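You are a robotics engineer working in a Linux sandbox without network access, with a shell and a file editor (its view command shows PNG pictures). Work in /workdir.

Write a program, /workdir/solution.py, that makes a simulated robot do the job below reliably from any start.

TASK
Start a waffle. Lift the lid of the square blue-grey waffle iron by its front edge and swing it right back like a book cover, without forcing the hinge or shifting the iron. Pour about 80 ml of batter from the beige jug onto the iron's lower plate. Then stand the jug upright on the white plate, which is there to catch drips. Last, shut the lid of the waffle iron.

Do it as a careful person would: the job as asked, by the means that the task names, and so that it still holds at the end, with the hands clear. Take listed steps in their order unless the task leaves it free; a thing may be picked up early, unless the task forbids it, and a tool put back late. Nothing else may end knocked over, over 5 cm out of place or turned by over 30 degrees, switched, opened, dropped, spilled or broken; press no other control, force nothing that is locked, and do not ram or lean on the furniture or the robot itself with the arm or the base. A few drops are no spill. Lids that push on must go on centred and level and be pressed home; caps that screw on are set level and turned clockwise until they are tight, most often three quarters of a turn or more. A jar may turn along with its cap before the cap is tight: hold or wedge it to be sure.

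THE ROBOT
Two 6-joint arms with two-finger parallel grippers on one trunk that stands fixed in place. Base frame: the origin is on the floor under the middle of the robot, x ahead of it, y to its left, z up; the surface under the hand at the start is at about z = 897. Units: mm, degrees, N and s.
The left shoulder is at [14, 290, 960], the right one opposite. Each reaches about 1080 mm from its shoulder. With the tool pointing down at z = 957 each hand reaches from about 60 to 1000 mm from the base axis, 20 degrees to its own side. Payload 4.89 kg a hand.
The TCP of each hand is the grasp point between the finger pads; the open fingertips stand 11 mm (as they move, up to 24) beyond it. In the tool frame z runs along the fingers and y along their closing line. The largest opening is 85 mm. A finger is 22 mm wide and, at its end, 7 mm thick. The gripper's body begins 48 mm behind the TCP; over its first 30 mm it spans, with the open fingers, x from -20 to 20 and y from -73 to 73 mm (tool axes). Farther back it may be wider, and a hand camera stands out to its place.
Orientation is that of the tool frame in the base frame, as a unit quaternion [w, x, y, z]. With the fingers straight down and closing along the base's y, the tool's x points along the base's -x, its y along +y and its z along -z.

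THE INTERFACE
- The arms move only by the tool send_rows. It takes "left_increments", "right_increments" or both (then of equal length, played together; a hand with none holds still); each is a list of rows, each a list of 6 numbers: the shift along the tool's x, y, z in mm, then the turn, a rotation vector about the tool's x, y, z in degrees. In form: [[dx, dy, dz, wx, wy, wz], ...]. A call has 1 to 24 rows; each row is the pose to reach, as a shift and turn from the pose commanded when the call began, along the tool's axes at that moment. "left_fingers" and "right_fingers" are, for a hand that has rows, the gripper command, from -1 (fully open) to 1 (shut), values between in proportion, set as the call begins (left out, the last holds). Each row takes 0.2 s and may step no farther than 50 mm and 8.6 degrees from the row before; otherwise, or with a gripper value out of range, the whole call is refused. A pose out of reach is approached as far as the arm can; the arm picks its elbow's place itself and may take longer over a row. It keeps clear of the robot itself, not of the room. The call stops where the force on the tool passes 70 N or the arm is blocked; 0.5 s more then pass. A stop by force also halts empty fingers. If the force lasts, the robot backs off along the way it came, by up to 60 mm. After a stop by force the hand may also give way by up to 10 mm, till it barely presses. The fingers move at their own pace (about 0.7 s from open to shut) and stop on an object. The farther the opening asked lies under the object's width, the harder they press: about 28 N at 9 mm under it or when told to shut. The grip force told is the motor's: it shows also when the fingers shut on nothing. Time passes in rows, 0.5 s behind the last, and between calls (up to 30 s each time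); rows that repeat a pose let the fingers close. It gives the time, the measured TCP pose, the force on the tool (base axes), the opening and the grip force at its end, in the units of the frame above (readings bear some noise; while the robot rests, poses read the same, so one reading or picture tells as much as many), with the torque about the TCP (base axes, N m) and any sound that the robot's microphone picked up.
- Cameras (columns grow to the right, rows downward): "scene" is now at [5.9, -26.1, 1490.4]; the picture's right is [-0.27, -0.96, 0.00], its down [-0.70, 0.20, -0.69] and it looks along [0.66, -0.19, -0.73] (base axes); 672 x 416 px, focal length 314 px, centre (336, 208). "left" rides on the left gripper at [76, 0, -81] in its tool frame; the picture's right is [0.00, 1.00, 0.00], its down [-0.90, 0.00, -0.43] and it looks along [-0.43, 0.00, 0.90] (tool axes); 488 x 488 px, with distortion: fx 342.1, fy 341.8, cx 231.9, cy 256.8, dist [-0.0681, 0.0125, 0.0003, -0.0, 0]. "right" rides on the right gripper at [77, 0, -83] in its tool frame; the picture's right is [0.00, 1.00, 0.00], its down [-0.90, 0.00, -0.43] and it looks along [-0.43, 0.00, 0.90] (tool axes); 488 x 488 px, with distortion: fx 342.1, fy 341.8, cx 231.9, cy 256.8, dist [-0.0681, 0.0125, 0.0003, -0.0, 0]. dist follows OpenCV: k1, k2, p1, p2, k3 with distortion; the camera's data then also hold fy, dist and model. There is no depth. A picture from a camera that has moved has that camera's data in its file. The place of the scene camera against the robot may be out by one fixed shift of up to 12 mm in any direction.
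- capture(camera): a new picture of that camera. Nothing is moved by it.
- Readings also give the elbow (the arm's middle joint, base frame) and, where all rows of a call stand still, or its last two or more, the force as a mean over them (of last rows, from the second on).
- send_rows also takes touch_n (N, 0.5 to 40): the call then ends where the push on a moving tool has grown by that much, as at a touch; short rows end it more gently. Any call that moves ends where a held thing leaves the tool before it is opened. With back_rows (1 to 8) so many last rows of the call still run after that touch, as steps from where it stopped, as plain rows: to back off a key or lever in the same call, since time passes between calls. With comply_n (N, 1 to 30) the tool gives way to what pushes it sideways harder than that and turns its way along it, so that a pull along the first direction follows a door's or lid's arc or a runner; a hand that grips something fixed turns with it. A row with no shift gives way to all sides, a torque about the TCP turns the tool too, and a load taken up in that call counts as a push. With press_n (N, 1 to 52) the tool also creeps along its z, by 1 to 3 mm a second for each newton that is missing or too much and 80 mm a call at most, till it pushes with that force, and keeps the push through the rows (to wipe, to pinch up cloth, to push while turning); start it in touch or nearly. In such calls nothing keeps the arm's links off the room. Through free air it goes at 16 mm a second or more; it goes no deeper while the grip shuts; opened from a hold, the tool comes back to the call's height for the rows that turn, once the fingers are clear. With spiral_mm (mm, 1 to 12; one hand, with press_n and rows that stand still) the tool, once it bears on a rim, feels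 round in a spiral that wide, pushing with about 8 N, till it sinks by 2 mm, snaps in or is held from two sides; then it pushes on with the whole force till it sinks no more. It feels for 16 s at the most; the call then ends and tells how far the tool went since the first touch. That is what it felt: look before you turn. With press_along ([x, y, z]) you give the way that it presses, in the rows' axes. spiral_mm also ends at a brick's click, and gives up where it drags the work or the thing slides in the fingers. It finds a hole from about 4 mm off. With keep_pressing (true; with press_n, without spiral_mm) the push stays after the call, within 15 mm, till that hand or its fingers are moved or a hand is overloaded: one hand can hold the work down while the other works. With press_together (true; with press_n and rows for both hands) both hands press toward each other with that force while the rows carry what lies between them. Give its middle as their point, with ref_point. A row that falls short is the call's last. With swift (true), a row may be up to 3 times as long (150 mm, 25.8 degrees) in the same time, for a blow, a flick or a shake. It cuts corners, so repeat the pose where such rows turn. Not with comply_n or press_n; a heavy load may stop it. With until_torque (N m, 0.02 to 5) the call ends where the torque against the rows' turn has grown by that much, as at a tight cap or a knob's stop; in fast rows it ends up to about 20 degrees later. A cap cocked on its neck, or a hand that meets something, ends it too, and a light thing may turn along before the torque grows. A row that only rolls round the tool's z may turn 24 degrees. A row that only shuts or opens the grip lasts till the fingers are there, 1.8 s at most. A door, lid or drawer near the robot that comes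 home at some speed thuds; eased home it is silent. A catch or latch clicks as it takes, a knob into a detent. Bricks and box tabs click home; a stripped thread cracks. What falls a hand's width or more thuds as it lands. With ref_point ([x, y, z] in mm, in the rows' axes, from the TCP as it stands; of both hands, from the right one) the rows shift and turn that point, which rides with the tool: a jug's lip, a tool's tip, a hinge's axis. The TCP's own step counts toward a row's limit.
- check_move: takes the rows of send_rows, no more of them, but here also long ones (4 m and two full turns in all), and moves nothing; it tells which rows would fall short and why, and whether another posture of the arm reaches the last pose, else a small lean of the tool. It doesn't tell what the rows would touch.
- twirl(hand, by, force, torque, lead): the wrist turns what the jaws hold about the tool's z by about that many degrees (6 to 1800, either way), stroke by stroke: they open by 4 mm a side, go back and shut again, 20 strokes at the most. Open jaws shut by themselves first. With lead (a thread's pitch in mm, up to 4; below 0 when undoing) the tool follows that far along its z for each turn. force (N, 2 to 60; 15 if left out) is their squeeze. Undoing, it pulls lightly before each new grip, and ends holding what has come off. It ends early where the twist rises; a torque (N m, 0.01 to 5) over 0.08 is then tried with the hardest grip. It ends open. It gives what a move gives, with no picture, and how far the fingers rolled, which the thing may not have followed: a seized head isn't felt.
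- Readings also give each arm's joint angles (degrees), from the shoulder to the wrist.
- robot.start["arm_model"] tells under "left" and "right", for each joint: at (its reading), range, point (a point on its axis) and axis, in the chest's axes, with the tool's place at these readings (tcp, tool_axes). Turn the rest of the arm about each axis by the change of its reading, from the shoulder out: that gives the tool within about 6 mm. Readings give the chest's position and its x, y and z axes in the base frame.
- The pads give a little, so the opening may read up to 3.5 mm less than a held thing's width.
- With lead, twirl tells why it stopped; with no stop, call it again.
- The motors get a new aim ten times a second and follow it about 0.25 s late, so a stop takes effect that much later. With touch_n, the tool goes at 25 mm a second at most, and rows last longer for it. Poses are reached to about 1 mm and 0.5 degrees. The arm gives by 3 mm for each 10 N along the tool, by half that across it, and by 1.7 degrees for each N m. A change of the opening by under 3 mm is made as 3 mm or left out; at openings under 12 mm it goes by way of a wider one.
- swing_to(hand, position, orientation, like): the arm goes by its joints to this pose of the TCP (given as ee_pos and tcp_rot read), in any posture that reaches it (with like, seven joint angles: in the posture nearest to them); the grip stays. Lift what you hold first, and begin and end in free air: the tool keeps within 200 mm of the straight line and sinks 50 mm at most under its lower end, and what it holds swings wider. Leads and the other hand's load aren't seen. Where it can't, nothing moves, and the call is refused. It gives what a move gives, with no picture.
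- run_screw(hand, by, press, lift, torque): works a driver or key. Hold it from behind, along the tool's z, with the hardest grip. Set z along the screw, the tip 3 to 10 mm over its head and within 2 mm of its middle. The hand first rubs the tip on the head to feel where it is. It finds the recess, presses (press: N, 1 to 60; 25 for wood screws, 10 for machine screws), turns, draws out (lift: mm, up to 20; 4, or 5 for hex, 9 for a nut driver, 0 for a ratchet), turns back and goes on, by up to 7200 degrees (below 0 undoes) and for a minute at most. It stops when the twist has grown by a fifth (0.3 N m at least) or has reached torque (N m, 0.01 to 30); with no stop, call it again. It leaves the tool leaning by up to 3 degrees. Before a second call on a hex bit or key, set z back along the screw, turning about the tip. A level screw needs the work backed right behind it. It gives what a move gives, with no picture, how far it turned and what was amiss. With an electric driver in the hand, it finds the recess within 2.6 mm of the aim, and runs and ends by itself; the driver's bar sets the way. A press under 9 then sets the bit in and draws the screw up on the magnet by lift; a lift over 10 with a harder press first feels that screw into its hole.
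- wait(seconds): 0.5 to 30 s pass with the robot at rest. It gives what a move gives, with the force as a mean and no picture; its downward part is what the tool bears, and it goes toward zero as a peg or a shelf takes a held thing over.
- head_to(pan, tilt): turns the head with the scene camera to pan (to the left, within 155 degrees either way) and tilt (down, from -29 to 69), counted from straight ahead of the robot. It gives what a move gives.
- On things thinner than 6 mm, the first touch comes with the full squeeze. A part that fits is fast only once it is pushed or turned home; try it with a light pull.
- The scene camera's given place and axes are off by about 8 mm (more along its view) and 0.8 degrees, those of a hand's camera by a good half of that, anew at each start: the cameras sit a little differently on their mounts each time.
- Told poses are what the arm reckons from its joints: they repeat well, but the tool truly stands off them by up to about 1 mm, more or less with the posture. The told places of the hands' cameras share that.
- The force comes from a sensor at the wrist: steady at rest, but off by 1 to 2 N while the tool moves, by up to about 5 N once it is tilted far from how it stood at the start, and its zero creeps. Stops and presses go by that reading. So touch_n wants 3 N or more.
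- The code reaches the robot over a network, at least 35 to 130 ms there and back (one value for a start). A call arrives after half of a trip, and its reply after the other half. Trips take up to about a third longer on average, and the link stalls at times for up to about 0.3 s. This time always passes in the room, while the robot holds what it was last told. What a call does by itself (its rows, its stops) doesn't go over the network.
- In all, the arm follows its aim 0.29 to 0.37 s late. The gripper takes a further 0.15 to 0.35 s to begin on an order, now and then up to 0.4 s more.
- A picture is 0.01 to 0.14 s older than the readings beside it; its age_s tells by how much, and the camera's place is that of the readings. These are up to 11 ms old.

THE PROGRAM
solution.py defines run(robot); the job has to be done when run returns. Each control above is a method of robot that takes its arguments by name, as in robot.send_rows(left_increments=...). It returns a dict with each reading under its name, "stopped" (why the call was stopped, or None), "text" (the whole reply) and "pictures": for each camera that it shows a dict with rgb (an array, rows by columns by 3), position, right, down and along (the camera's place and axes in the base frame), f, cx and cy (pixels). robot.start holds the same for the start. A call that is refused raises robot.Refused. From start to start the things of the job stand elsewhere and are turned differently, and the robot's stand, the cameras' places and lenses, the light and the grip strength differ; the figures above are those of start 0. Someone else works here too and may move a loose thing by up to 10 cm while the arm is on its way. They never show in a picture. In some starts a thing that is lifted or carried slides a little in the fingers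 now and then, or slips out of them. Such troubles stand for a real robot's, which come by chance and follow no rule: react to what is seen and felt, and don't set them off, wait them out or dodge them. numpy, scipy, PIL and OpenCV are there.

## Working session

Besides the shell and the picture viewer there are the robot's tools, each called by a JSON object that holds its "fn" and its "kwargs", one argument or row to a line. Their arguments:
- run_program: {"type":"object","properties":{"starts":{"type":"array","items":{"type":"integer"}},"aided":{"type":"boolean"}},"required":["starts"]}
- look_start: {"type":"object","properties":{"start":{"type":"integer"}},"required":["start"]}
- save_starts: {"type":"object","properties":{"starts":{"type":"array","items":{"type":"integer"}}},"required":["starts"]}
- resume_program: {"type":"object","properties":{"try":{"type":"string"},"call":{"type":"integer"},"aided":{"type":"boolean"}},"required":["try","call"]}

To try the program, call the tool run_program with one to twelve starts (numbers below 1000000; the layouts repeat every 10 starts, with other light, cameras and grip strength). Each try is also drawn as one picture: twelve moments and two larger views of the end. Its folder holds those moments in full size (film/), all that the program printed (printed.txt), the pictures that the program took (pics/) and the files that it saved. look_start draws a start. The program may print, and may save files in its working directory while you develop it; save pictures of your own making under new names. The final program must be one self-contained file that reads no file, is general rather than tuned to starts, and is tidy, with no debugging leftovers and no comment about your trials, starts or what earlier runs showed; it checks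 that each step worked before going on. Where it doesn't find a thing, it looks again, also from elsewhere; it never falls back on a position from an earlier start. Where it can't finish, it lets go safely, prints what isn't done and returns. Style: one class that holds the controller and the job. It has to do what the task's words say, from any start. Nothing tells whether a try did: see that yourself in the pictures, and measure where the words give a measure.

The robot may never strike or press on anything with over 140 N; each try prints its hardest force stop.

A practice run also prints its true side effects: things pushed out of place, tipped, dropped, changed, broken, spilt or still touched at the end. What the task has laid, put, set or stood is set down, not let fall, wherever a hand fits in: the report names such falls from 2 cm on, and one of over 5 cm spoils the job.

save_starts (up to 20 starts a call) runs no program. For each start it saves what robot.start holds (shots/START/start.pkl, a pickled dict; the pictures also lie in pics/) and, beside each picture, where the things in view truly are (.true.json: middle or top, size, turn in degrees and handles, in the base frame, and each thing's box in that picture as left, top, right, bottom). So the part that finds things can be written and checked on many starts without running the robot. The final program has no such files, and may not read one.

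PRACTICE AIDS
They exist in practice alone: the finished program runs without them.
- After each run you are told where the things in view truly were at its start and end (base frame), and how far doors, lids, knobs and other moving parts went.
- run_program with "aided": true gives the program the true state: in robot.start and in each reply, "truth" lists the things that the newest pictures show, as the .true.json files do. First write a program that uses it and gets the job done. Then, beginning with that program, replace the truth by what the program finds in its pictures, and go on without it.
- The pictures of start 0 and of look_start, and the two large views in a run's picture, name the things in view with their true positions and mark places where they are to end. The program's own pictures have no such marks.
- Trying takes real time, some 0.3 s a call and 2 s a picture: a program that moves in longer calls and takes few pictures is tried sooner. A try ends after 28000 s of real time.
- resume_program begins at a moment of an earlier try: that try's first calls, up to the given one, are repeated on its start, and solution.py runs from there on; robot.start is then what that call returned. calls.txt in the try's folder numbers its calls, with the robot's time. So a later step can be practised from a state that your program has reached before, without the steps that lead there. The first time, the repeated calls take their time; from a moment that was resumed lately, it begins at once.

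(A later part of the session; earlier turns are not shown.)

View /workdir/dev/m0.png

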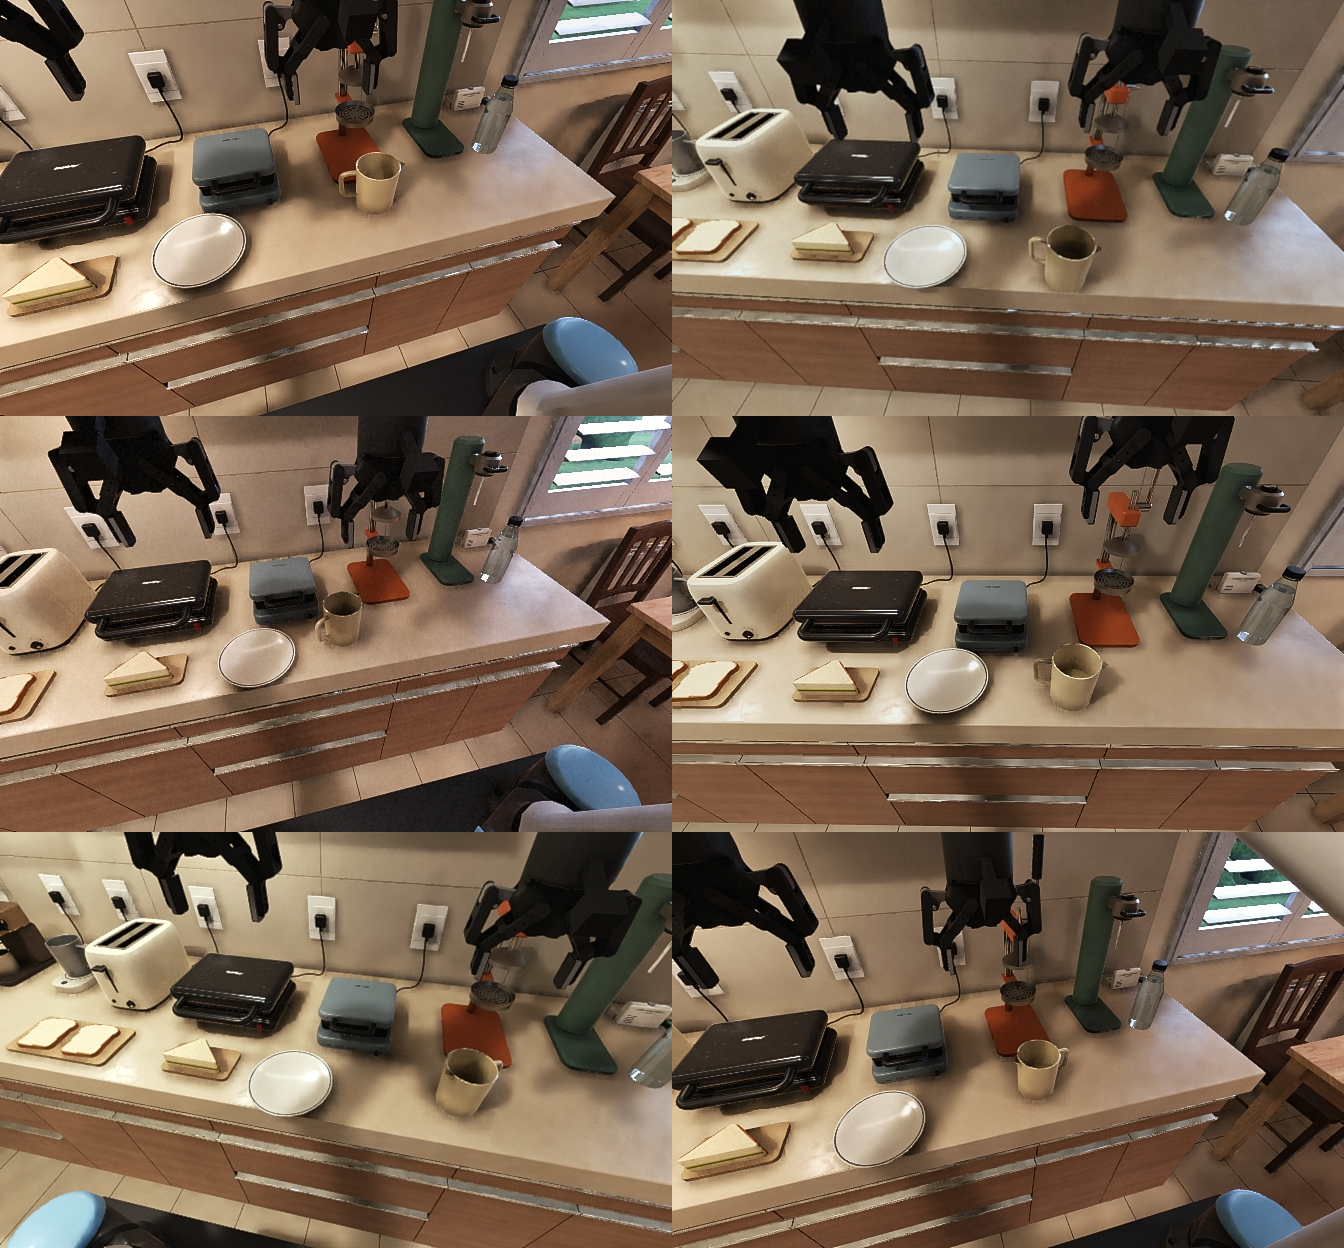

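View /workdir/dev/m6.png

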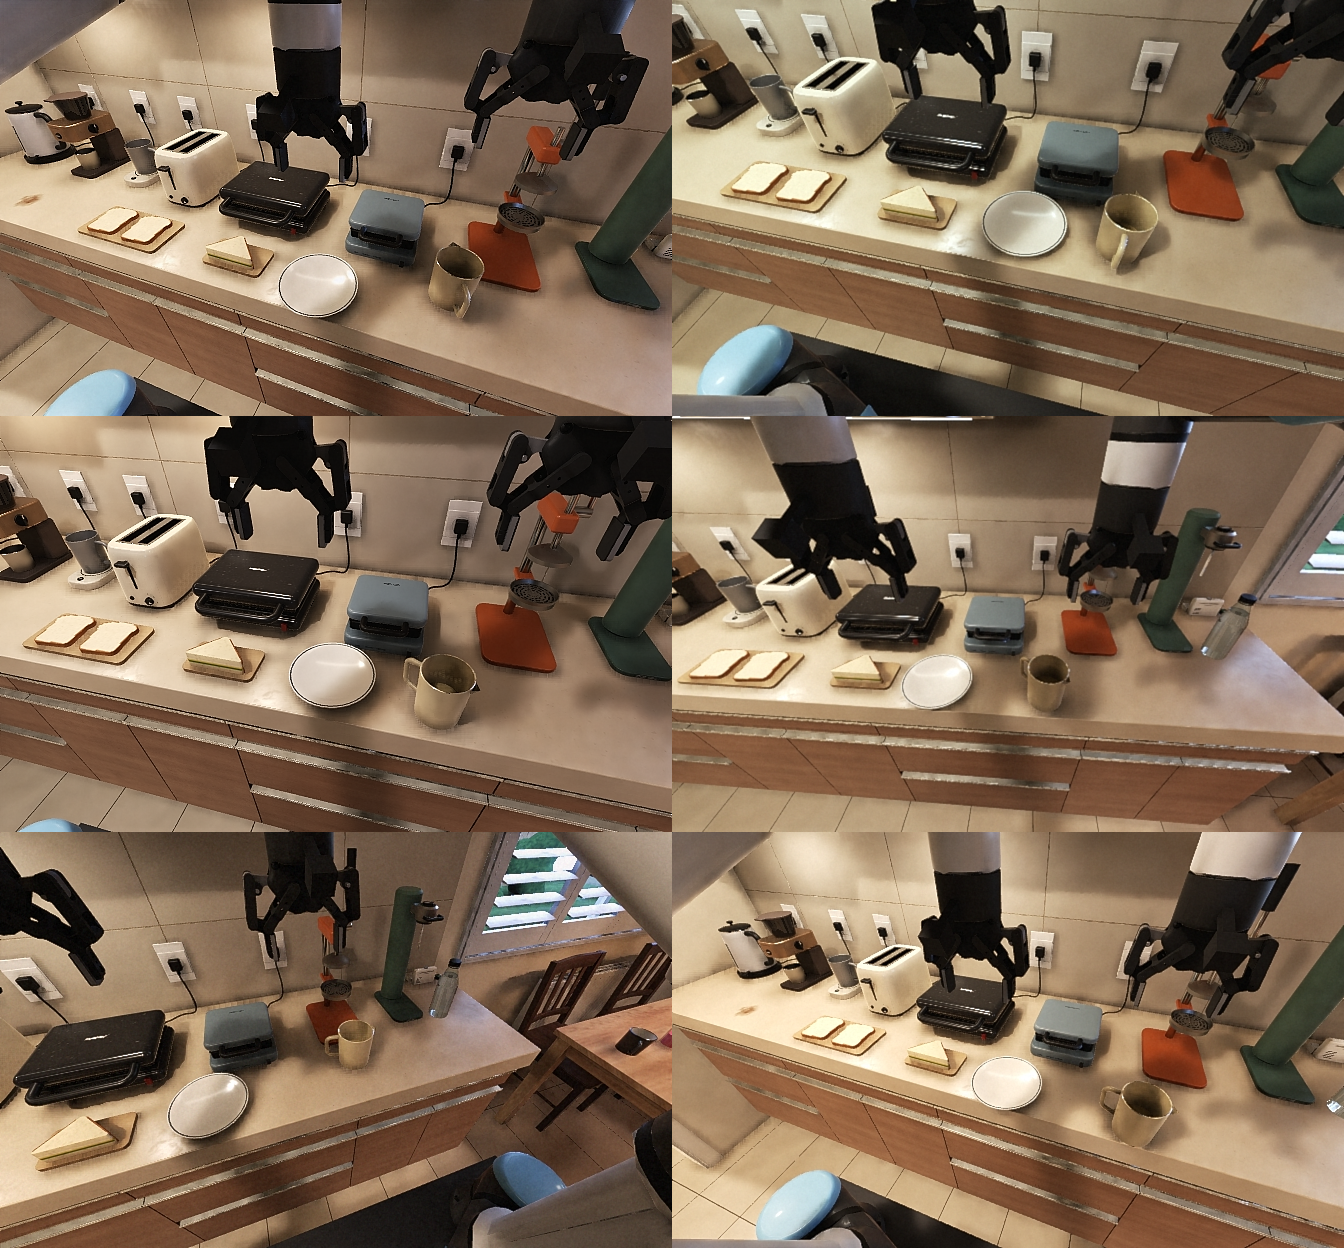

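```bash
cd /workdir; cat > dev/base.py <<'E'
import numpy as np, cv2, pickle, time, os
from scipy.spatial.transform import Rotation as Rot

def unit(v):
    v = np.asarray(v, float)
    return v / np.linalg.norm(v)

def turn(axis, deg):
    return Rot.from_rotvec(unit(axis) * np.radians(deg)).as_matrix()

def frame(z, y):
    z = unit(z); y = np.asarray(y, float); y = unit(y - z * (y @ z))
    return np.column_stack([np.cross(y, z), y, z])

def quat_R(q):
    return Rot.from_quat([q[1], q[2], q[3], q[0]]).as_matrix()

def R_quat(R):
    q = Rot.from_matrix(R).as_quat()
    return [float(q[3]), float(q[0]), float(q[1]), float(q[2])]

class Ctl:
    def __init__(s, robot):
        s.r = robot; s.last = robot.start; s.cmd = {}; s.n = 0
        for h in ('left', 'right'): s.sync(h)
    def pose(s, h):
        return np.array(s.last[h + '_ee_pos'], float), quat_R(s.last[h + '_tcp_rot'])
    def sync(s, h):
        s.cmd[h] = s.pose(h)
    def send(s, h, poses, fingers=None, **kw):
        for i in range(0, len(poses), 24):
            p0, R0 = s.cmd[h]
            part = poses[i:i + 24]
            rows = [[float(x) for x in np.r_[R0.T @ (p - p0), np.degrees(Rot.from_matrix(R0.T @ R).as_rotvec())]] for p, R in part]
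            a = {h + '_increments': rows}
            if fingers is not None: a[h + '_fingers'] = float(fingers)
            s.last = s.r.send_rows(**a, **kw)
            if s.last['stopped']:
                print('STOPPED', s.last['stopped']); s.sync(h); return False
            s.cmd[h] = part[-1]
        return True
    def line(s, a, b, mm=40, deg=7):
        (p0, R0), (p1, R1) = a, b
        p1 = np.asarray(p1, float)
        rv = Rot.from_matrix(R0.T @ R1).as_rotvec()
        n = max(1, int(np.ceil(max(np.linalg.norm(p1 - p0) / mm, np.degrees(np.linalg.norm(rv)) / deg))))
        return [(p0 + (p1 - p0) * k / n, R0 @ Rot.from_rotvec(rv * k / n).as_matrix()) for k in range(1, n + 1)]
    def move(s, h, p, R=None, mm=40, deg=7, fingers=None, **kw):
        if R is None: R = s.cmd[h][1]
        return s.send(h, s.line(s.cmd[h], (p, R), mm, deg), fingers, **kw)
    def swing(s, h, p, R, like=None):
        kw = {} if like is None else {'like': [float(x) for x in like]}
        s.last = s.r.swing_to(hand=h, position=[float(x) for x in p], orientation=R_quat(R), **kw)
        s.sync(h)
    def snap(s, cam, name=None):
        r = s.r.capture(camera=cam)
        pic = r['pictures'][cam]
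        if name:
            pickle.dump({'pic': pic, 'truth': r.get('truth'), 'last': {k: v for k, v in s.last.items() if k != 'pictures'}}, open(name + '.pkl', 'wb'))
        return pic
    def say(s, h, tag=''):
        L = s.last
        print(tag, 't', L['t'], 'p', L[h + '_ee_pos'], 'err', np.round(s.pose(h)[0] - s.cmd[h][0], 1), np.round(np.degrees(Rot.from_matrix(s.pose(h)[1] @ s.cmd[h][1].T).as_rotvec()), 1), 'F', L[h + '_contact_force'], 'M', L[h + '_moment'], 'w', L[h + '_grip_width'], 'gf', L[h + '_gripper_force'], 'q', L[h + '_joint angles'])

CAM_P = np.array([76.5, 0, -82.0])
CAM_ALONG = unit([-0.43, 0, 0.903])
def cam_pose(cam_pos, along, right):
    """tool pose that puts the hand camera there"""
    Rc = frame(along, right)             # columns: ., right, along
    Rt = frame(CAM_ALONG, [0, 1, 0])
    R = Rc @ Rt.T
    return np.asarray(cam_pos, float) - R @ CAM_P, R
E
cat > dev/e1.py <<'E'
def run(robot):
    print(os.getcwd(), os.listdir('.'), os.path.exists('/workdir/dev/base.py'))
    c = Ctl(robot)
    print(robot.start.get('truth'))
    r = robot.head_to(pan=0, tilt=0); print(r['text']); print(list(r['pictures']))
    c.snap('scene', 'head0')
    r = robot.head_to(pan=0, tilt=40)
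    # right camera straight above the jug
    J = np.array([538, -265, 1017.])
    p, R = cam_pose(J + [-30, 0, 260], [0.1, 0, -1], [0, 1, 0])
    c.move('right', p, R); c.say('right'); print(c.last['text']); print(list(c.last['pictures']))
    c.snap('right', 'jugtop')
    p, R = cam_pose([620, 50, 1280], [0.1, 0, -1], [0, 1, 0])
    c.move('right', [370, -300, 1300], frame([0, 0, -1], [0, 1, 0]))
    c.move('left', p, R); c.say('left')
    c.snap('left', 'irontop')
    p, R = cam_pose([400, 50, 1100], [1, 0, -0.5], [0, -1, 0])
    p0, R0 = c.cmd['left']
    print(robot.check_move(left_increments=[[float(x) for x in np.r_[R0.T @ (p - p0), np.degrees(Rot.from_matrix(R0.T @ R).as_rotvec())]]]))
    r = robot.wait(seconds=2); print(r['text'])
E
cat dev/base.py dev/e1.py > solution.py
```

```text
(no output)
```

{"fn": "run_program", "kwargs": {
  "starts": [0],
  "aided": true
}}

```text
start 0: the program ran to its end; ended at 13 s after 10 calls; force stops 0; side effects: none; picture: runs/002_start0/film.png
truly, at the start (base frame, mm): waffle iron lid middle [716.0, 50.0, 979.0], turned to -0.0 degrees (shut 0.0, open 100.0); batter jug middle [538.0, -257.0, 957.0], turned -100.0 degrees; waffle iron middle [711.0, 50.0, 929.0], turned -90.0 degrees; side plate middle [490.0, 150.0, 908.0], turned 90.0 degrees; citrus press ram middle [720.0, -280.0, 1161.0], slid to -0.0 (shut 0.0, open 70.0)
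truly, at the end (base frame, mm): waffle iron lid middle [716.0, 50.0, 979.0], turned to -0.0 degrees (shut 0.0, open 100.0); batter jug middle [538.0, -257.0, 957.0], turned -100.0 degrees; waffle iron middle [711.0, 50.0, 929.0], turned -90.0 degrees; side plate middle [490.0, 150.0, 908.0], turned 90.0 degrees; waffle iron switch middle [590.0, -18.0, 915.0], turned to -25.0 degrees (shut -25.0, open 25.0); citrus press ram middle [720.0, -280.0, 1161.0], slid to -0.0 (shut 0.0, open 70.0); sandwich press switch middle [609.0, 310.0, 925.0], turned to -7.0 degrees (shut -7.0, open 7.0); sandwich press plug middle [984.0, 220.0, 1090.0], turned -90.0 degrees; waffle iron plug middle [984.0, -120.0, 1090.0], turned -90.0 degrees; citrus press middle [740.0, -280.0, 1069.0], turned -90.0 degrees; waffle iron cord middle [931.0, -88.0, 939.0]; sandwich press lid middle [723.0, 420.0, 990.0], turned to -0.0 degrees (shut 0.0, open 100.0); citrus press lever middle [790.0, -339.0, 1319.0], turned to -0.0 degrees (shut 0.0, open 90.0); sandwich press cord middle [946.0, 261.0, 940.0]; soda maker head middle [716.0, -560.0, 1262.0], slid to 0.5 (shut 0.0, open 110.0); tableware top drawer middle [621.0, 75.0, 737.0], slid to 0.0 (shut 0.0, open 440.0)
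truly, parts that move: waffle iron lid turns from 0 (shut) to 100 (open) degrees: -0 at the start, -0 to -0 on the way, -0 at the end; citrus press ram slides from 0 (shut) to 70 (open) mm: -0 at the start, -0 to -0 on the way, -0 at the end; soda maker head slides from 0 (shut) to 110 (open) mm: 0.5 at the start, 0.5 to 0.5 on the way, 0.5 at the end; gas button slides from 0 (shut) to 5 (open) mm: -0 at the start, -0 to -0 on the way, -0 at the end; waffle iron switch turns from -25 (shut) to 25 (open) degrees: -25 at the start, -25 to -25 on the way, -25 at the end; sandwich press switch turns from -7 (shut) to 7 (open) degrees: -7 at the start, -7 to -7 on the way, -7 at the end; sandwich press lid turns from 0 (shut) to 100 (open) degrees: -0 at the start, -0 to -0 on the way, -0 at the end; citrus press lever turns from 0 (shut) to 90 (open) degrees: -0 at the start, -0 to -0 on the way, -0 at the end
 918.0], 'now': -25.0, 'shut_open': [-25.0, 25.0]}, {'name': 'sandwich press switch', 'centre': [609.0, 310.0, 925.0], 'handles': [[607.0, 310.0, 918.0]], 'moves': 'turns', 'axis': [0.0, -1.0, 0.0], 'pivot': [610.0, 310.0, 925.0], 'now': -7.0, 'shut_open': [-7.0, 7.0]}, {'name': 'sandwich press plug', 'centre': [984.0, 220.0, 1090.0], 'size': [36.0, 40.0, 43.0], 'yaw': -90.0, 'tilt': 90, 'foot_top_z': [1070.0, 1110.0]}, {'name': 'waffle iron plug', 'centre': [984.0, -120.0, 1090.0], 'size': [36.0, 40.0, 43.0], 'yaw': -90.0, 'tilt': 90, 'foot_top_z': [1070.0, 1110.0]}, {'name': 'citrus press', 'centre': [740.0, -280.0, 1069.0], 'size': [170.0, 250.0, 345.0], 'yaw': -90.0, 'tilt': 0, 'foot_top_z': [897.0, 1242.0]}, {'name': 'waffle iron cord', 'centre': [931.0, -88.0, 939.0], 'corners': [[824.0, -10.0, 912.0], [973.0, -129.0, 947.0], [974.0, -124.0, 1004.0], [824.0, -10.0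, 912.0]], 'top_z': 1060.0}, {'name': 'sandwich press lid', 'centre': [723.0, 420.0, 990.0], 'handles': [[562.0, 420.0, 982.0]], 'moves': 'turns', 'axis': [0.0, 1.0, 0.0], 'pivot': [863.0, 420.0, 968.0], 'now': -0.0, 'shut_open': [0.0, 100.0]}, {'name': 'gas button', 'centre': [710.0, -560.0, 1289.0], 'handles': [[710.0, -560.0, 1293.0]], 'moves': 'slides', 'axis': [0.0, 0.0, -1.0], 'now': -0.0, 'shut_open': [0.0, 5.0]}, {'name': 'sandwich press cord', 'centre': [946.0, 261.0, 940.0], 'corners': [[880.0, 370.0, 917.0], [967.0, 209.0, 939.0], [972.0, 216.0, 1010.0], [880.0, 370.0, 917.0]], 'top_z': 1060.0}, {'name': 'soda maker head', 'centre': [716.0, -560.0, 1262.0], 'handles': [[656.0, -560.0, 1261.0]], 'moves': 'slides', 'axis': [0.0, 0.0, -1.0], 'now': 0.5, 'shut_open': [0.0, 110.0]}], 'pictures': {}}
t: 12.8
left_ee_pos: [655.3, 52.8, 1180.6]
left_tcp_rot: [-0.165, 0.0, 0.986, -0.003]
left_contact_force: [-0.4, 0.0, 0.9]
left_mean force: [-0.28, 0.0, 0.88]
left_moment: [0.02, -0.05, 0.02]
left_grip_width: 85.3
left_gripper_force: 0.0
left_joint angles: [18.4, 51.6, 0.0, 4.9, 38.6, 83.8, 17.5]
left_elbow: [373.8, 308.0, 1223.8]
right_ee_pos: [369.7, -299.9, 1299.8]
right_tcp_rot: [-0.002, 0.0, 1.0, 0.001]
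right_contact_force: [-0.2, 0.2, -0.2]
right_mean force: [-0.36, 0.02, -0.15]
right_moment: [-0.04, -0.02, -0.01]
right_grip_width: 85.3
right_gripper_force: 0.0
right_joint angles: [-2.7, -19.6, 0.0, 82.0, 62.2, 90.0, -2.7]
right_elbow: [-81.9, -406.0, 1360.2]
chest position: [0.1, 0.1, 959.9]
chest axes: [[1.0, 0.0, 0.0], [0.0, 1.0, 0.0], [0.0, 0.0, 1.0]]
head pan, tilt: [-0.1, 40.1]
```

```bash
cd /workdir; ls -R runs/002_start0 | head -50; cut -c1-600 runs/002_start0/printed.txt | head -90; cat runs/002_start0/calls.txt | cut -c1-200
```

```text
runs/002_start0:
calls.txt
film
film.png
head0.pkl
irontop.pkl
jugtop.pkl
pics
printed.txt
solution.py

runs/002_start0/film:
00_0s.png
01_0s.png
02_2s.png
03_2s.png
04_2s.png
05_7s.png
06_7s.png
07_13s.png
08_13s.png
09_13s.png
10_13s.png
11_13s.png

runs/002_start0/pics:
000_left.json
000_left.png
000_right.json
000_right.png
000_scene.json
000_scene.png
002_scene.json
002_scene.png
005_right.json
005_right.png
009_left.json
009_left.png
/workdir/runs/002_start0 ['.link', 'solution.py', 'printed.txt', 'pics'] True
[{'name': 'waffle iron lid', 'centre': [716.0, 50.0, 979.0], 'handles': [[585.0, 50.0, 980.0]], 'moves': 'turns', 'axis': [0.0, 1.0, 0.0], 'pivot': [820.0, 50.0, 967.0], 'now': -0.0, 'shut_open': [0.0, 100.0]}, {'name': 'batter jug', 'centre': [538.0, -257.0, 957.0], 'size': [146.0, 104.0, 120.0], 'yaw': -100.0, 'tilt': 0, 'foot_top_z': [897.0, 1017.0]}, {'name': 'waffle iron', 'centre': [711.0, 50.0, 929.0], 'size': [200.0, 226.0, 64.0], 'yaw': -90.0, 'tilt': 0, 'foot_top_z': [897.0, 961.0]}, {'name': 'side plate', 'centre': [490.0, 150.0, 908.0], 'size': [206.0, 206.0, 22.0], 'yaw': 90.0, 't
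t: 1.6
left_ee_pos: [345.9, 175.0, 1348.5]
left_tcp_rot: [-0.002, -0.002, 1.0, -0.001]
left_contact_force: [0.9, -0.2, 0.5]
left_moment: [0.04, 0.13, 0.0]
left_grip_width: 85.3
left_gripper_force: 0.1
left_joint angles: [19.6, -10.5, 0.0, 67.6, 57.0, 89.8, 19.9]
left_elbow: [-15.0, 438.8, 1377.9]
right_ee_pos: [366.6, -124.7, 1302.2]
right_tcp_rot: [0.0, 0.0, 1.0, 0.001]
right_contact_force: [0.1, 0.1, 0.0]
right_moment: [-0.01, 0.01, 0.0]
right_grip_width: 85.3
right_gripper_force: 0.1
right_joint angles: [25.5, -7.1, 0.0, 72.6, 65.5, 89.9, 25.5]
right_elbow: [9.0, -436.0, 1382.1]
chest position: [0.1, 0.1, 959.9]
chest axes: [[1.0, 0.0, 0.0], [0.0, 1.0, 0.0], [0.0, 0.0, 1.0]]
head pan, tilt: [-0.1, -0.1]
[]
 t 5.4 p [551.9, -265.8, 1174.2] err [-0.4 -0.8  0.2] [-0.   0.1 -0. ] F [-0.5, -1.1, 0.3] M [0.09, -0.1, -0.09] w 85.3 gf 0.0 q [2.0, 13.2, 0.0, 67.7, 61.2, 89.4, 1.9]
t: 5.4
left_ee_pos: [346.0, 175.1, 1348.5]
left_tcp_rot: [-0.002, -0.003, 1.0, -0.001]
left_contact_force: [0.4, -0.3, -0.7]
left_moment: [0.05, 0.08, 0.0]
left_grip_width: 85.3
left_gripper_force: 0.0
left_joint angles: [19.6, -10.5, 0.0, 67.6, 57.0, 89.8, 19.9]
left_elbow: [-15.0, 438.8, 1377.9]
right_ee_pos: [551.9, -265.8, 1174.2]
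right_tcp_rot: [-0.172, 0.0, 0.985, 0.0]
right_contact_force: [-0.5, -1.1, 0.3]
right_moment: [0.09, -0.1, -0.09]
right_grip_width: 85.3
right_gripper_force: 0.0
right_joint angles: [2.0, 13.2, 0.0, 67.7, 61.2, 89.4, 1.9]
right_elbow: [157.1, -410.0, 1374.1]
right joints allow a turn about the tool's z of: [170.0, -170.0]
chest position: [0.2, -0.0, 959.9]
chest axes: [[1.0, 0.0, -0.0001], [0.0, 1.0, 0.0], [0.0001, 0.0, 1.0]]
head pan, tilt: [-0.1, 40.1]
[]
 t 10.2 p [655.4, 52.6, 1180.6] err [-8.9  2.6  3.6] [-0.3 -0.9  0.1] F [-0.5, -0.4, 0.9] M [0.07, -0.08, 0.01] w 85.3 gf 0.0 q [18.4, 51.4, 0.0, 5.3, 38.8, 83.8, 17.5]
{'stopped': None, 'text': 'left hand would fall short: row 1 (row 1: joint 6 at its end (1 is at the shoulder); short by 8.0 mm and 6.0 degrees; another posture of the arm reaches the last pose)', 'left hand would fall short': 'row 1 (row 1: joint 6 at its end (1 is at the shoulder); short by 8.0 mm and 6.0 degrees; another posture of the arm reaches the last pose)', 'truth': [{'name': 'waffle iron lid', 'centre': [716.0, 50.0, 979.0], 'handles': [[585.0, 50.0, 980.0]], 'moves': 'turns', 'axis': [0.0, 1.0, 0.0], 'pivot': [820.0, 50.0, 967.0], 'now': -0.0, 'shut_open': [0.0, 100.0]}, {'name': '
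t: 12.8
left_ee_pos: [655.3, 52.8, 1180.6]
left_tcp_rot: [-0.165, 0.0, 0.986, -0.003]
left_contact_force: [-0.4, 0.0, 0.9]
left_mean force: [-0.28, 0.0, 0.88]
left_moment: [0.02, -0.05, 0.02]
left_grip_width: 85.3
left_gripper_force: 0.0
left_joint angles: [18.4, 51.6, 0.0, 4.9, 38.6, 83.8, 17.5]
left_elbow: [373.8, 308.0, 1223.8]
right_ee_pos: [369.7, -299.9, 1299.8]
right_tcp_rot: [-0.002, 0.0, 1.0, 0.001]
right_contact_force: [-0.2, 0.2, -0.2]
right_mean force: [-0.36, 0.02, -0.15]
right_moment: [-0.04, -0.02, -0.01]
right_grip_width: 85.3
right_gripper_force: 0.0
right_joint angles: [-2.7, -19.6, 0.0, 82.0, 62.2, 90.0, -2.7]
right_elbow: [-81.9, -406.0, 1360.2]
chest position: [0.1, 0.1, 959.9]
chest axes: [[1.0, 0.0, 0.0], [0.0, 1.0, 0.0], [0.0, 0.0, 1.0]]
head pan, tilt: [-0.1, 40.1]
1 1.6 s head_to
2 1.6 s capture
3 3.1 s head_to
4 5.4 s send_rows
5 5.4 s capture
6 7.4 s send_rows
7 10.2 s send_rows
8 10.2 s capture
9 10.3 s check_move
10 12.8 s wait
```

View /workdir/runs/002_start0/film.png

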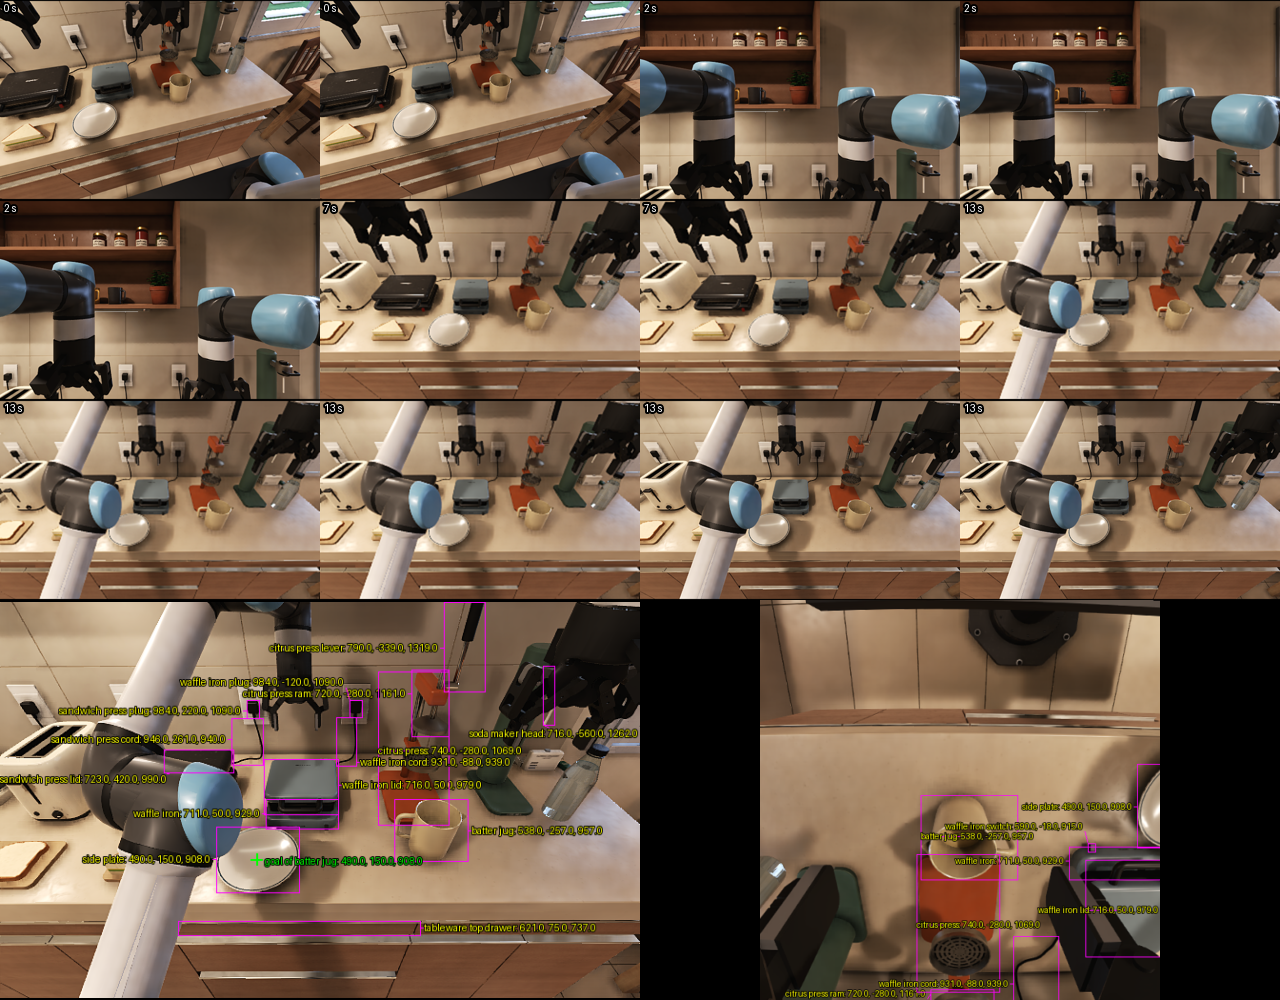

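```bash
cd /workdir; python3 -c "
import cv2,numpy as np
d='runs/002_start0/pics/'
a=cv2.imread(d+'002_scene.png');b=cv2.imread(d+'005_right.png');c=cv2.imread(d+'009_left.png')
b=cv2.resize(b,None,fx=1.4,fy=1.4,interpolation=cv2.INTER_CUBIC);c=cv2.resize(c,None,fx=1.4,fy=1.4,interpolation=cv2.INTER_CUBIC)
top=np.hstack([b,c]); bot=np.zeros((416,top.shape[1],3),np.uint8); bot[:,:672]=a
cv2.imwrite('dev/v.png',np.vstack([top,bot]))"
```

```text
(no output)
```

View /workdir/dev/v.png

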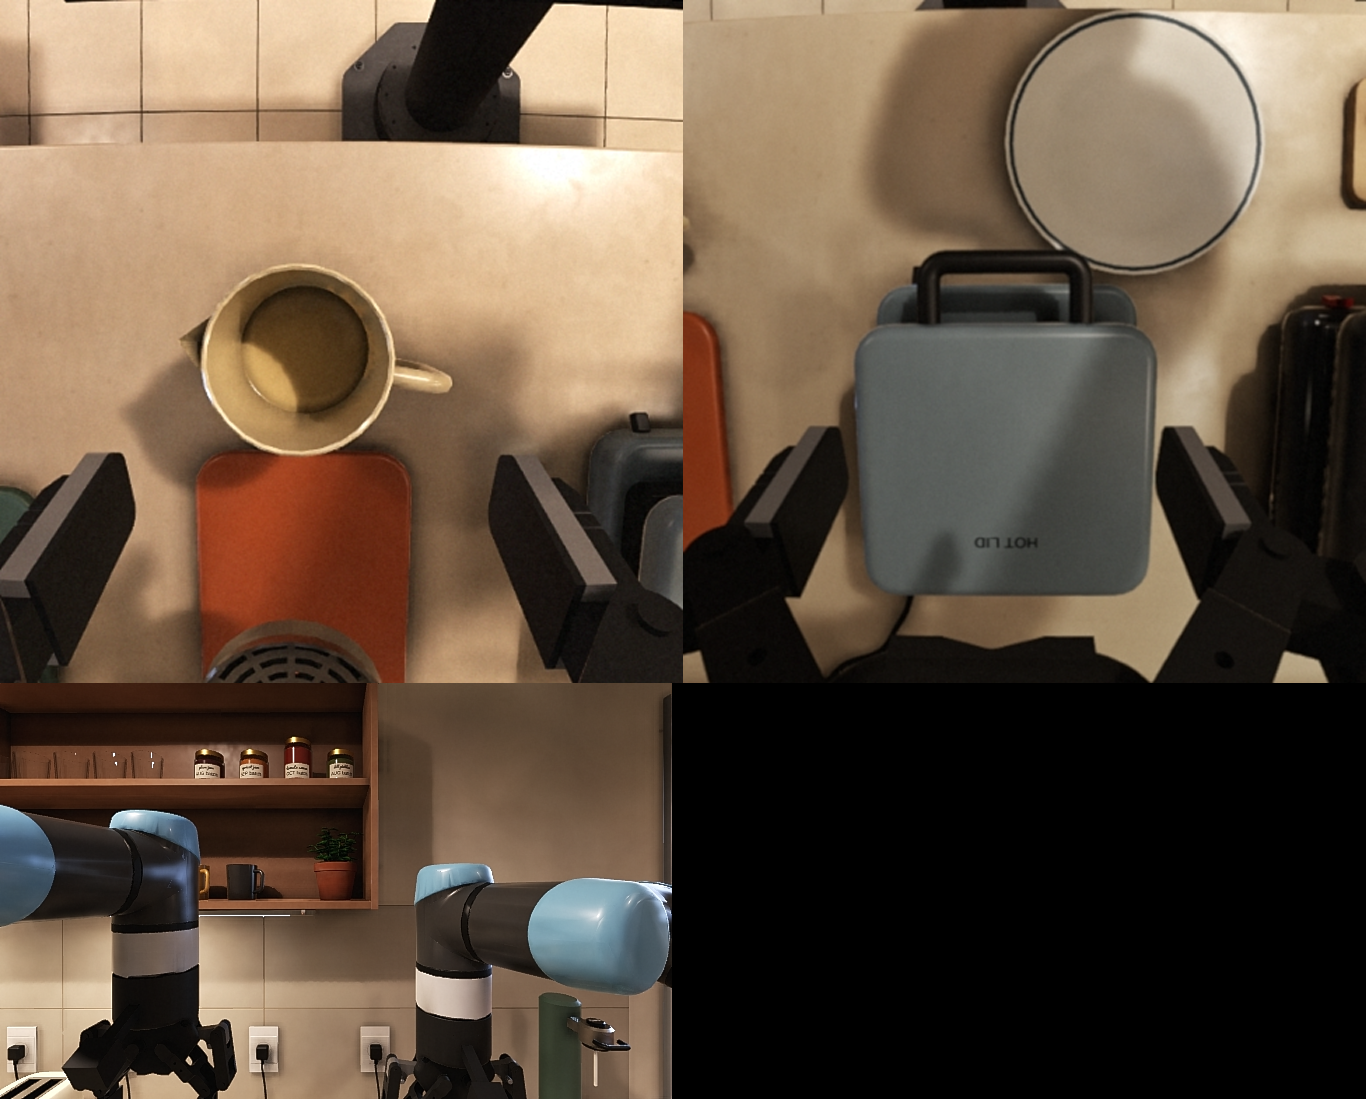

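```bash
cd /workdir; cat > dev/k0.py <<'E'
import sys; sys.path.insert(0,'dev')
from base import *
np.set_printoptions(precision=3,suppress=True,linewidth=150)
for s in (0,4):
  d=pickle.load(open(f'shots/{s}/start.pkl','rb'))
  for h in ('left','right'):
    m=d['arm_model'][h]
    idx=[0,1,3,4,5,6]
    at=np.array(m['at'])[idx]; P=np.array(m['point'])[idx]; A=np.array(m['axis'])[idx]
    R=np.eye(3);t=np.zeros(3)
    print(h)
    for i in range(6):
        print(i,R@P[i]+t,R@A[i])
        Ri=turn(A[i],-at[i]); ti=P[i]-Ri@P[i]
        t=R@ti+t;R=R@Ri
    print(R@np.array(m['tcp'])+t); print(R@np.array(m['tool_axes']).T)
E
python3 dev/k0.py
```

```text
left
0 [ 60. 420.   0.] [ 0.  0. -1.]
1 [ 60.064 282.001   0.   ] [-0.  1.  0.]
2 [ 59.953 412.986 424.968] [-0.  1.  0.]
3 [ 59.974 413.008 817.011] [ 0. -1. -0.]
4 [ 59.935 286.014 817.011] [1. 0. 0.]
5 [159.937 186.019 817.018] [-0.  1.  0.]
[159.952  44.018 817.018]
[[-1. -0.  0.]
 [-0.  0. -1.]
 [ 0. -1. -0.]]
right
0 [  60. -420.    0.] [0. 0. 1.]
1 [  60.009 -282.056    0.   ] [-0.  1.  0.]
2 [  60.035 -413.051  424.974] [-0.  1.  0.]
3 [  59.979 -412.979  817.039] [ 0. -1. -0.]
4 [  59.876 -285.95   817.039] [-1. -0.  0.]
5 [ 159.894 -185.857  817.011] [ 0.  1. -0.]
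[159.899 -43.857 817.011]
[[-1.  0.  0.]
 [ 0.  0.  1.]
 [ 0.  1. -0.]]
left
0 [ 60. 420.   0.] [ 0.  0. -1.]
1 [ 59.964 281.996   0.   ] [-0.  1.  0.]
2 [ 59.98  412.971 424.979] [-0.  1. -0.]
3 [ 60.013 413.011 817.032] [ 0. -1. -0.]
4 [ 60.043 286.042 817.032] [ 1.  0. -0.]
5 [159.982 186.081 817.083] [-0.  1.  0.]
[160.027  43.981 817.115]
[[-1. -0.  0.]
 [-0.  0. -1.]
 [ 0. -1. -0.]]
right
0 [  60. -420.    0.] [0. 0. 1.]
1 [  59.943 -282.013    0.   ] [-0.  1.  0.]
2 [  60.031 -412.988  425.022] [-0.  1.  0.]
3 [  60.035 -413.039  817.003] [ 0. -1.  0.]
4 [  60.044 -286.053  817.003] [-1. -0.  0.]
5 [ 160.044 -185.985  817.024] [-0.  1. -0.]
[159.983 -43.985 817.051]
[[-1. -0. -0.]
 [-0.  0.  1.]
 [-0.  1. -0.]]
```

```bash
cd /workdir; cat >> dev/base.py <<'E'

MIR = np.diag([1., -1., 1.])
R_ZERO = np.array([[-1., 0, 0], [0, 0, 1], [0, 1, 0]])
BASE = np.array([60., -420., 960.])
LIM = np.array([[-170, 170], [-95, 112], [2, 164], [-66, 273], [-170, 170], [-175, 175]], float)
def ik(h, p, R, flip=1):
    p = np.asarray(p, float)
    if h == 'left': p, R = MIR @ p, MIR @ R @ MIR
    W = p - 242 * R[:, 2] - BASE
    r = np.hypot(W[0], W[1])
    if r < 140: return None
    q1 = np.arctan2(W[1], W[0]) - np.arcsin(134 / r)
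    M = turn([0, 0, 1], -np.degrees(q1)) @ R @ R_ZERO.T
    q5 = flip * np.arccos(np.clip(M[1, 1], -1, 1))
    s = np.sign(flip)
    phi = np.arctan2(-s * M[0, 1], -s * M[2, 1])
    q6 = np.arctan2(-s * M[1, 0], s * M[1, 2])
    u = np.sqrt(r * r - 134 ** 2) - 100 * np.cos(phi); w = W[2] + 100 * np.sin(phi)
    c = (u * u + w * w - 425 ** 2 - 392 ** 2) / (2 * 425 * 392)
    if abs(c) > 1: return None
    q3 = np.arccos(c)
    q2 = np.arctan2(u, w) - np.arctan2(392 * np.sin(q3), 425 + 392 * np.cos(q3))
    q = np.degrees([q1, q2, q3, q2 + q3 - phi, q5, q6])
    q[3] = (q[3] + 76) % 360 - 76
    return q
def okq(q, m=3):
    return q is not None and np.all(q > LIM[:, 0] + m) and np.all(q < LIM[:, 1] - m)
def q7(q): return [q[0], q[1], 0, q[2], q[3], q[4], q[5]]
E
cat > dev/k1.py <<'E'
import sys; sys.path.insert(0,'dev')
from base import *
np.set_printoptions(precision=1,suppress=True,linewidth=150)
print(ik('left',[655.3, 52.8, 1180.6],quat_R([-0.165, 0.0, 0.986, -0.003])), [18.4, 51.6, 0.0, 4.9, 38.6, 83.8, 17.5])
print(ik('right',[551.9, -265.8, 1174.2],quat_R([-0.172, 0.0, 0.985, 0.0])), [2.0, 13.2, 0.0, 67.7, 61.2, 89.4, 1.9])
for right in ([0,1,0],[0,-1,0],[0,0,1],[0,0,-1]):
  for cp in ([330,-240,975],[330,-240,1050]):
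    p,R=cam_pose(cp,np.array([538,-240,965])-cp,right)
    print(right,cp,p,ik('right',p,R,1),ik('right',p,R,-1))
E
python3 dev/k1.py
```

```text
[18.4 51.6  4.8 38.5 83.8 17.4] [18.4, 51.6, 0.0, 4.9, 38.6, 83.8, 17.5]
[ 2.  13.3 67.6 61.1 89.3  1.9] [2.0, 13.2, 0.0, 67.7, 61.2, 89.4, 1.9]
[0, 1, 0] [330, -240, 975] [ 438.4 -240.  1003.6] [ 14.2  -1.6 156.3 215.7 102.5   6.8] [  14.2  -13.9  129.1   -3.7 -102.5 -173.2]
[0, 1, 0] [330, -240, 1050] [ 441.8 -240.  1040.9] [ 11.2 -22.4 143.1 162.4  97.5   8.3] [  11.2   -7.6  111.6  -34.2  -97.5 -171.7]
[0, -1, 0] [330, -240, 975] [ 435.2 -240.   936.1] [ 15.2  69.9 135.1 -41.6 104.  174. ] [  15.2   32.2  158.5  124.1 -104.    -6. ]
[0, -1, 0] [330, -240, 1050] [ 416.2 -240.   978.3] [ 18.6  52.1 152.5 -62.  108.6 178.9] [  18.6  -10.1  153.3   56.6 -108.6   -1.1]
[0, 0, 1] [330, -240, 975] [ 436.8 -273.8  969.9] [-39.9  67.4 164.4 -44.1  24.8  85.8] [-39.9 -26.  158.   36.  -24.8 -94.2]
[0, 0, 1] [330, -240, 1050] [ 429.  -273.8 1009.6] [-37.  -19.6 171.2 201.7  32.2  64.7] [ -37.   -24.7  141.6  -13.   -32.2 -115.3]
[0, 0, -1] [330, -240, 975] [ 436.8 -206.2  969.9] [ 41.3  42.8 132.9 259.4 156.7 -85.4] [  41.3   11.4  127.8   42.9 -156.7   94.6]
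[0, 0, -1] [330, -240, 1050] [ 429.  -206.2 1009.6] [ 40.4  13.  141.6 201.  150.4 -60.3] [  40.4   10.   113.1  -10.6 -150.4  119.7]
```

```bash
cd /workdir; cat > dev/e2.py <<'E'
def run(robot):
    c = Ctl(robot)
    J = np.array([538, -250, 965.])
    for i, cp in enumerate(([400, -250, 1180], [350, -240, 1060], [345, -230, 1000], [360, -150, 1040])):
        cp = np.array(cp, float)
        p, R = cam_pose(cp, J + [0, 0, 20] - cp, [0, 1, 0])
        print(ik('right', p, R))
        c.move('right', p, R); c.say('right')
        c.snap('right', f'jug{i}')
    c.move('right', [370, -300, 1300], frame([0, 0, -1], [0, 1, 0]))
    I = np.array([640, 50, 965.])
    for i, cp in enumerate(([450, 50, 1150], [400, 50, 1020], [440, 260, 1030])):
        cp = np.array(cp, float)
        a = I + [0, 0, 10] - cp
        p, R = cam_pose(cp, a, np.cross([0, 0, 1], a))
        print(ik('left', p, R))
        c.move('left', p, R); c.say('left')
        c.snap('left', f'iron{i}')
E
cat dev/base.py dev/e2.py > solution.py
cat > dev/mont.py <<'E'
import sys,cv2,numpy as np
out=sys.argv[1]; sc=float(sys.argv[2]); cols=int(sys.argv[3]); fs=sys.argv[4:]
ims=[]
for f in fs:
    rot=f.endswith('!'); f=f.rstrip('!')
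    i=cv2.imread(f)
    if rot: i=cv2.rotate(i,cv2.ROTATE_180)
    i=cv2.resize(i,None,fx=sc,fy=sc,interpolation=cv2.INTER_CUBIC if sc>1 else cv2.INTER_AREA)
    cv2.putText(i,'/'.join(f.split('/')[-3:])[-34:],(3,12),0,0.4,(0,255,255),1)
    ims.append(i)
H=max(i.shape[0] for i in ims);W=max(i.shape[1] for i in ims)
rows=(len(ims)+cols-1)//cols
M=np.zeros((rows*H,cols*W,3),np.uint8)
for k,i in enumerate(ims): M[k//cols*H:k//cols*H+i.shape[0],k%cols*W:k%cols*W+i.shape[1]]=i
cv2.imwrite(out,M)
E
```

```text
(no output)
```

{"fn": "run_program", "kwargs": {
  "starts": [0]
}}

```text
start 0: the program ran to its end; ended at 16 s after 15 calls; force stops 0; side effects: none; picture: runs/003_start0/film.png
truly, at the start (base frame, mm): waffle iron lid middle [716.0, 50.0, 979.0], turned to -0.0 degrees (shut 0.0, open 100.0); batter jug middle [538.0, -257.0, 957.0], turned -100.0 degrees; waffle iron middle [711.0, 50.0, 929.0], turned -90.0 degrees; side plate middle [490.0, 150.0, 908.0], turned 90.0 degrees; citrus press ram middle [720.0, -280.0, 1161.0], slid to -0.0 (shut 0.0, open 70.0)
truly, at the end (base frame, mm): waffle iron lid middle [716.0, 50.0, 979.0], turned to -0.0 degrees (shut 0.0, open 100.0); batter jug middle [538.0, -257.0, 957.0], turned -100.0 degrees; waffle iron middle [711.0, 50.0, 929.0], turned -90.0 degrees; side plate middle [490.0, 150.0, 908.0], turned 90.0 degrees; sandwich press switch middle [609.0, 310.0, 925.0], turned to -7.0 degrees (shut -7.0, open 7.0); waffle iron switch middle [590.0, -18.0, 915.0], turned to -25.0 degrees (shut -25.0, open 25.0); sandwich middle [477.0, 419.0, 931.0], turned -90.0 degrees; sandwich board middle [480.0, 419.0, 903.0], turned -90.0 degrees; sandwich press lid middle [723.0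, 420.0, 990.0], turned to -0.0 degrees (shut 0.0, open 100.0); tableware top drawer middle [621.0, 75.0, 737.0], slid to 0.0 (shut 0.0, open 440.0); sandwich press middle [746.0, 420.0, 931.0], turned -90.0 degrees; citrus press ram middle [720.0, -280.0, 1161.0], slid to -0.0 (shut 0.0, open 70.0); citrus press lever middle [790.0, -339.0, 1319.0], turned to -0.0 degrees (shut 0.0, open 90.0); soda maker head middle [716.0, -560.0, 1262.0], slid to 0.5 (shut 0.0, open 110.0); sandwich press cord middle [946.0, 261.0, 940.0]
truly, parts that move: waffle iron lid turns from 0 (shut) to 100 (open) degrees: -0 at the start, -0 to -0 on the way, -0 at the end; citrus press ram slides from 0 (shut) to 70 (open) mm: -0 at the start, -0 to -0 on the way, -0 at the end; waffle iron switch turns from -25 (shut) to 25 (open) degrees: -25 at the start, -25 to -25 on the way, -25 at the end; citrus press lever turns from 0 (shut) to 90 (open) degrees: -0 at the start, -0 to -0 on the way, -0 at the end; soda maker head slides from 0 (shut) to 110 (open) mm: 0.5 at the start, 0.5 to 0.5 on the way, 0.5 at the end; gas button slides from 0 (shut) to 5 (open) mm: -0 at the start, -0 to -0 on the way, -0 at the end; tableware top drawer slides from 0 (shut) to 440 (open) mm: 0 at the start, 0 to 0 on the way, 0 at the end; sandwich press switch turns from -7 (shut) to 7 (open) degrees: -7 at the start, -7 to -7 on the way, -7 at the end
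[  5.21819245 -11.71715311 107.93107915 105.9974059   90.88909168
   5.14209801]
 t 2.1 p [488.9, -250.6, 1112.9] err [-0.5 -0.6  0.6] [-0.1  0.3  0.2] F [-0.4, -0.1, 0.1] M [0.01, -0.07, 0.01] w 85.3 gf 0.1 q [5.1, -11.7, 0.0, 107.7, 105.5, 90.9, 4.9]
[ 11.58809901 -19.6908651  139.93570952 162.03156721 100.36331553
   9.83952732]
 t 4.0 p [461.2, -245.3, 1052.2] err [-0.5 -0.   0.4] [-0.1  0.1 -0.2] F [-0.8, 0.1, 1.0] M [0.08, 0.03, 0.07] w 85.3 gf 0.0 q [11.7, -19.7, 0.0, 139.9, 161.9, 100.6, 10.0]
[ 18.10217955  -5.22453054 150.39936995 202.95495832 110.85766956
  12.12076532]
 t 5.3 p [453.2, -241.2, 1025.7] err [-0.5 -0.2  0.2] [0.  0.2 0.2] F [-1.1, 0.3, 1.7] M [0.1, 0.12, 0.1] w 85.3 gf 0.1 q [17.9, -5.7, 0.0, 150.4, 202.4, 110.6, 12.0]
[ 33.34219714  -3.85730593 128.84483313 149.48740956 134.80567538
  46.57518012]
 t 7.0 p [459.6, -201.2, 1044.7] err [-0.4 -0.6  0.2] [-0.1  0.1  0. ] F [-0.6, -1.7, 1.5] M [0.31, 0.1, 0.25] w 85.3 gf 0.1 q [33.3, -4.0, 0.0, 128.9, 149.4, 134.8, 46.5]
[ 28.4635169    7.14747817  95.82807634 122.43005903 100.23512579
  26.70444141]
 t 12.3 p [551.4, 49.6, 1102.7] err [-0.2 -0.4  0.3] [ 0.1 -0.1  0. ] F [0.2, 0.3, -0.9] M [-0.09, -0.01, -0.01] w 85.3 gf 0.1 q [28.6, 7.1, 0.0, 95.8, 122.4, 100.4, 26.8]
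[ 38.01458261  11.06473047 123.37297412 181.66914612 119.84913319
  24.72062317]
 t 14.1 p [511.7, 50.0, 1033.5] err [ 0.4  0.  -0. ] [-0.1 -0.2 -0.3] F [1.5, 0.6, -1.9] M [-0.17, -0.08, -0.07] w 85.3 gf 0.1 q [37.9, 11.1, 0.0, 123.5, 182.3, 119.6, 24.3]
[ -6.30477496  -8.52763836 139.65625862 170.74906197  50.06532209
 -37.78918122]
 t 16.3 p [517.6, 178.6, 1043.1] err [ 0.8 -0.8 -0.2] [-0.2  0.  -0.2] F [0.3, 0.1, -1.8] M [-0.31, -0.11, -0.05] w 85.3 gf 0.1 q [-6.3, -8.3, 0.0, 139.6, 171.0, 49.9, -37.8]
```

```bash
cd /workdir; d=runs/003_start0/pics; ls $d; python3 dev/mont.py dev/v.png 1 3 $d/004_right.png! $d/006_right.png! $d/008_right.png! $d/011_left.png! $d/013_left.png! $d/015_left.png!
```

```text
000_left.json
000_left.png
000_right.json
000_right.png
000_scene.json
000_scene.png
002_right.json
002_right.png
004_right.json
004_right.png
007_right.json
007_right.png
009_right.json
009_right.png
013_left.json
013_left.png
015_left.json
015_left.png
017_left.json
017_left.png[ WARN:0@0.019] global loadsave.cpp:275 findDecoder imread_('runs/003_start0/pics/006_right.png'): can't open/read file: check file path/integrity
Traceback (most recent call last):
  File "/workdir/dev/mont.py", line 8, in <module>
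    i=cv2.resize(i,None,fx=sc,fy=sc,interpolation=cv2.INTER_CUBIC if sc>1 else cv2.INTER_AREA)
cv2.error: OpenCV(4.12.0) /io/opencv/modules/imgproc/src/resize.cpp:4208: error: (-215:Assertion failed) !ssize.empty() in function 'resize'
```

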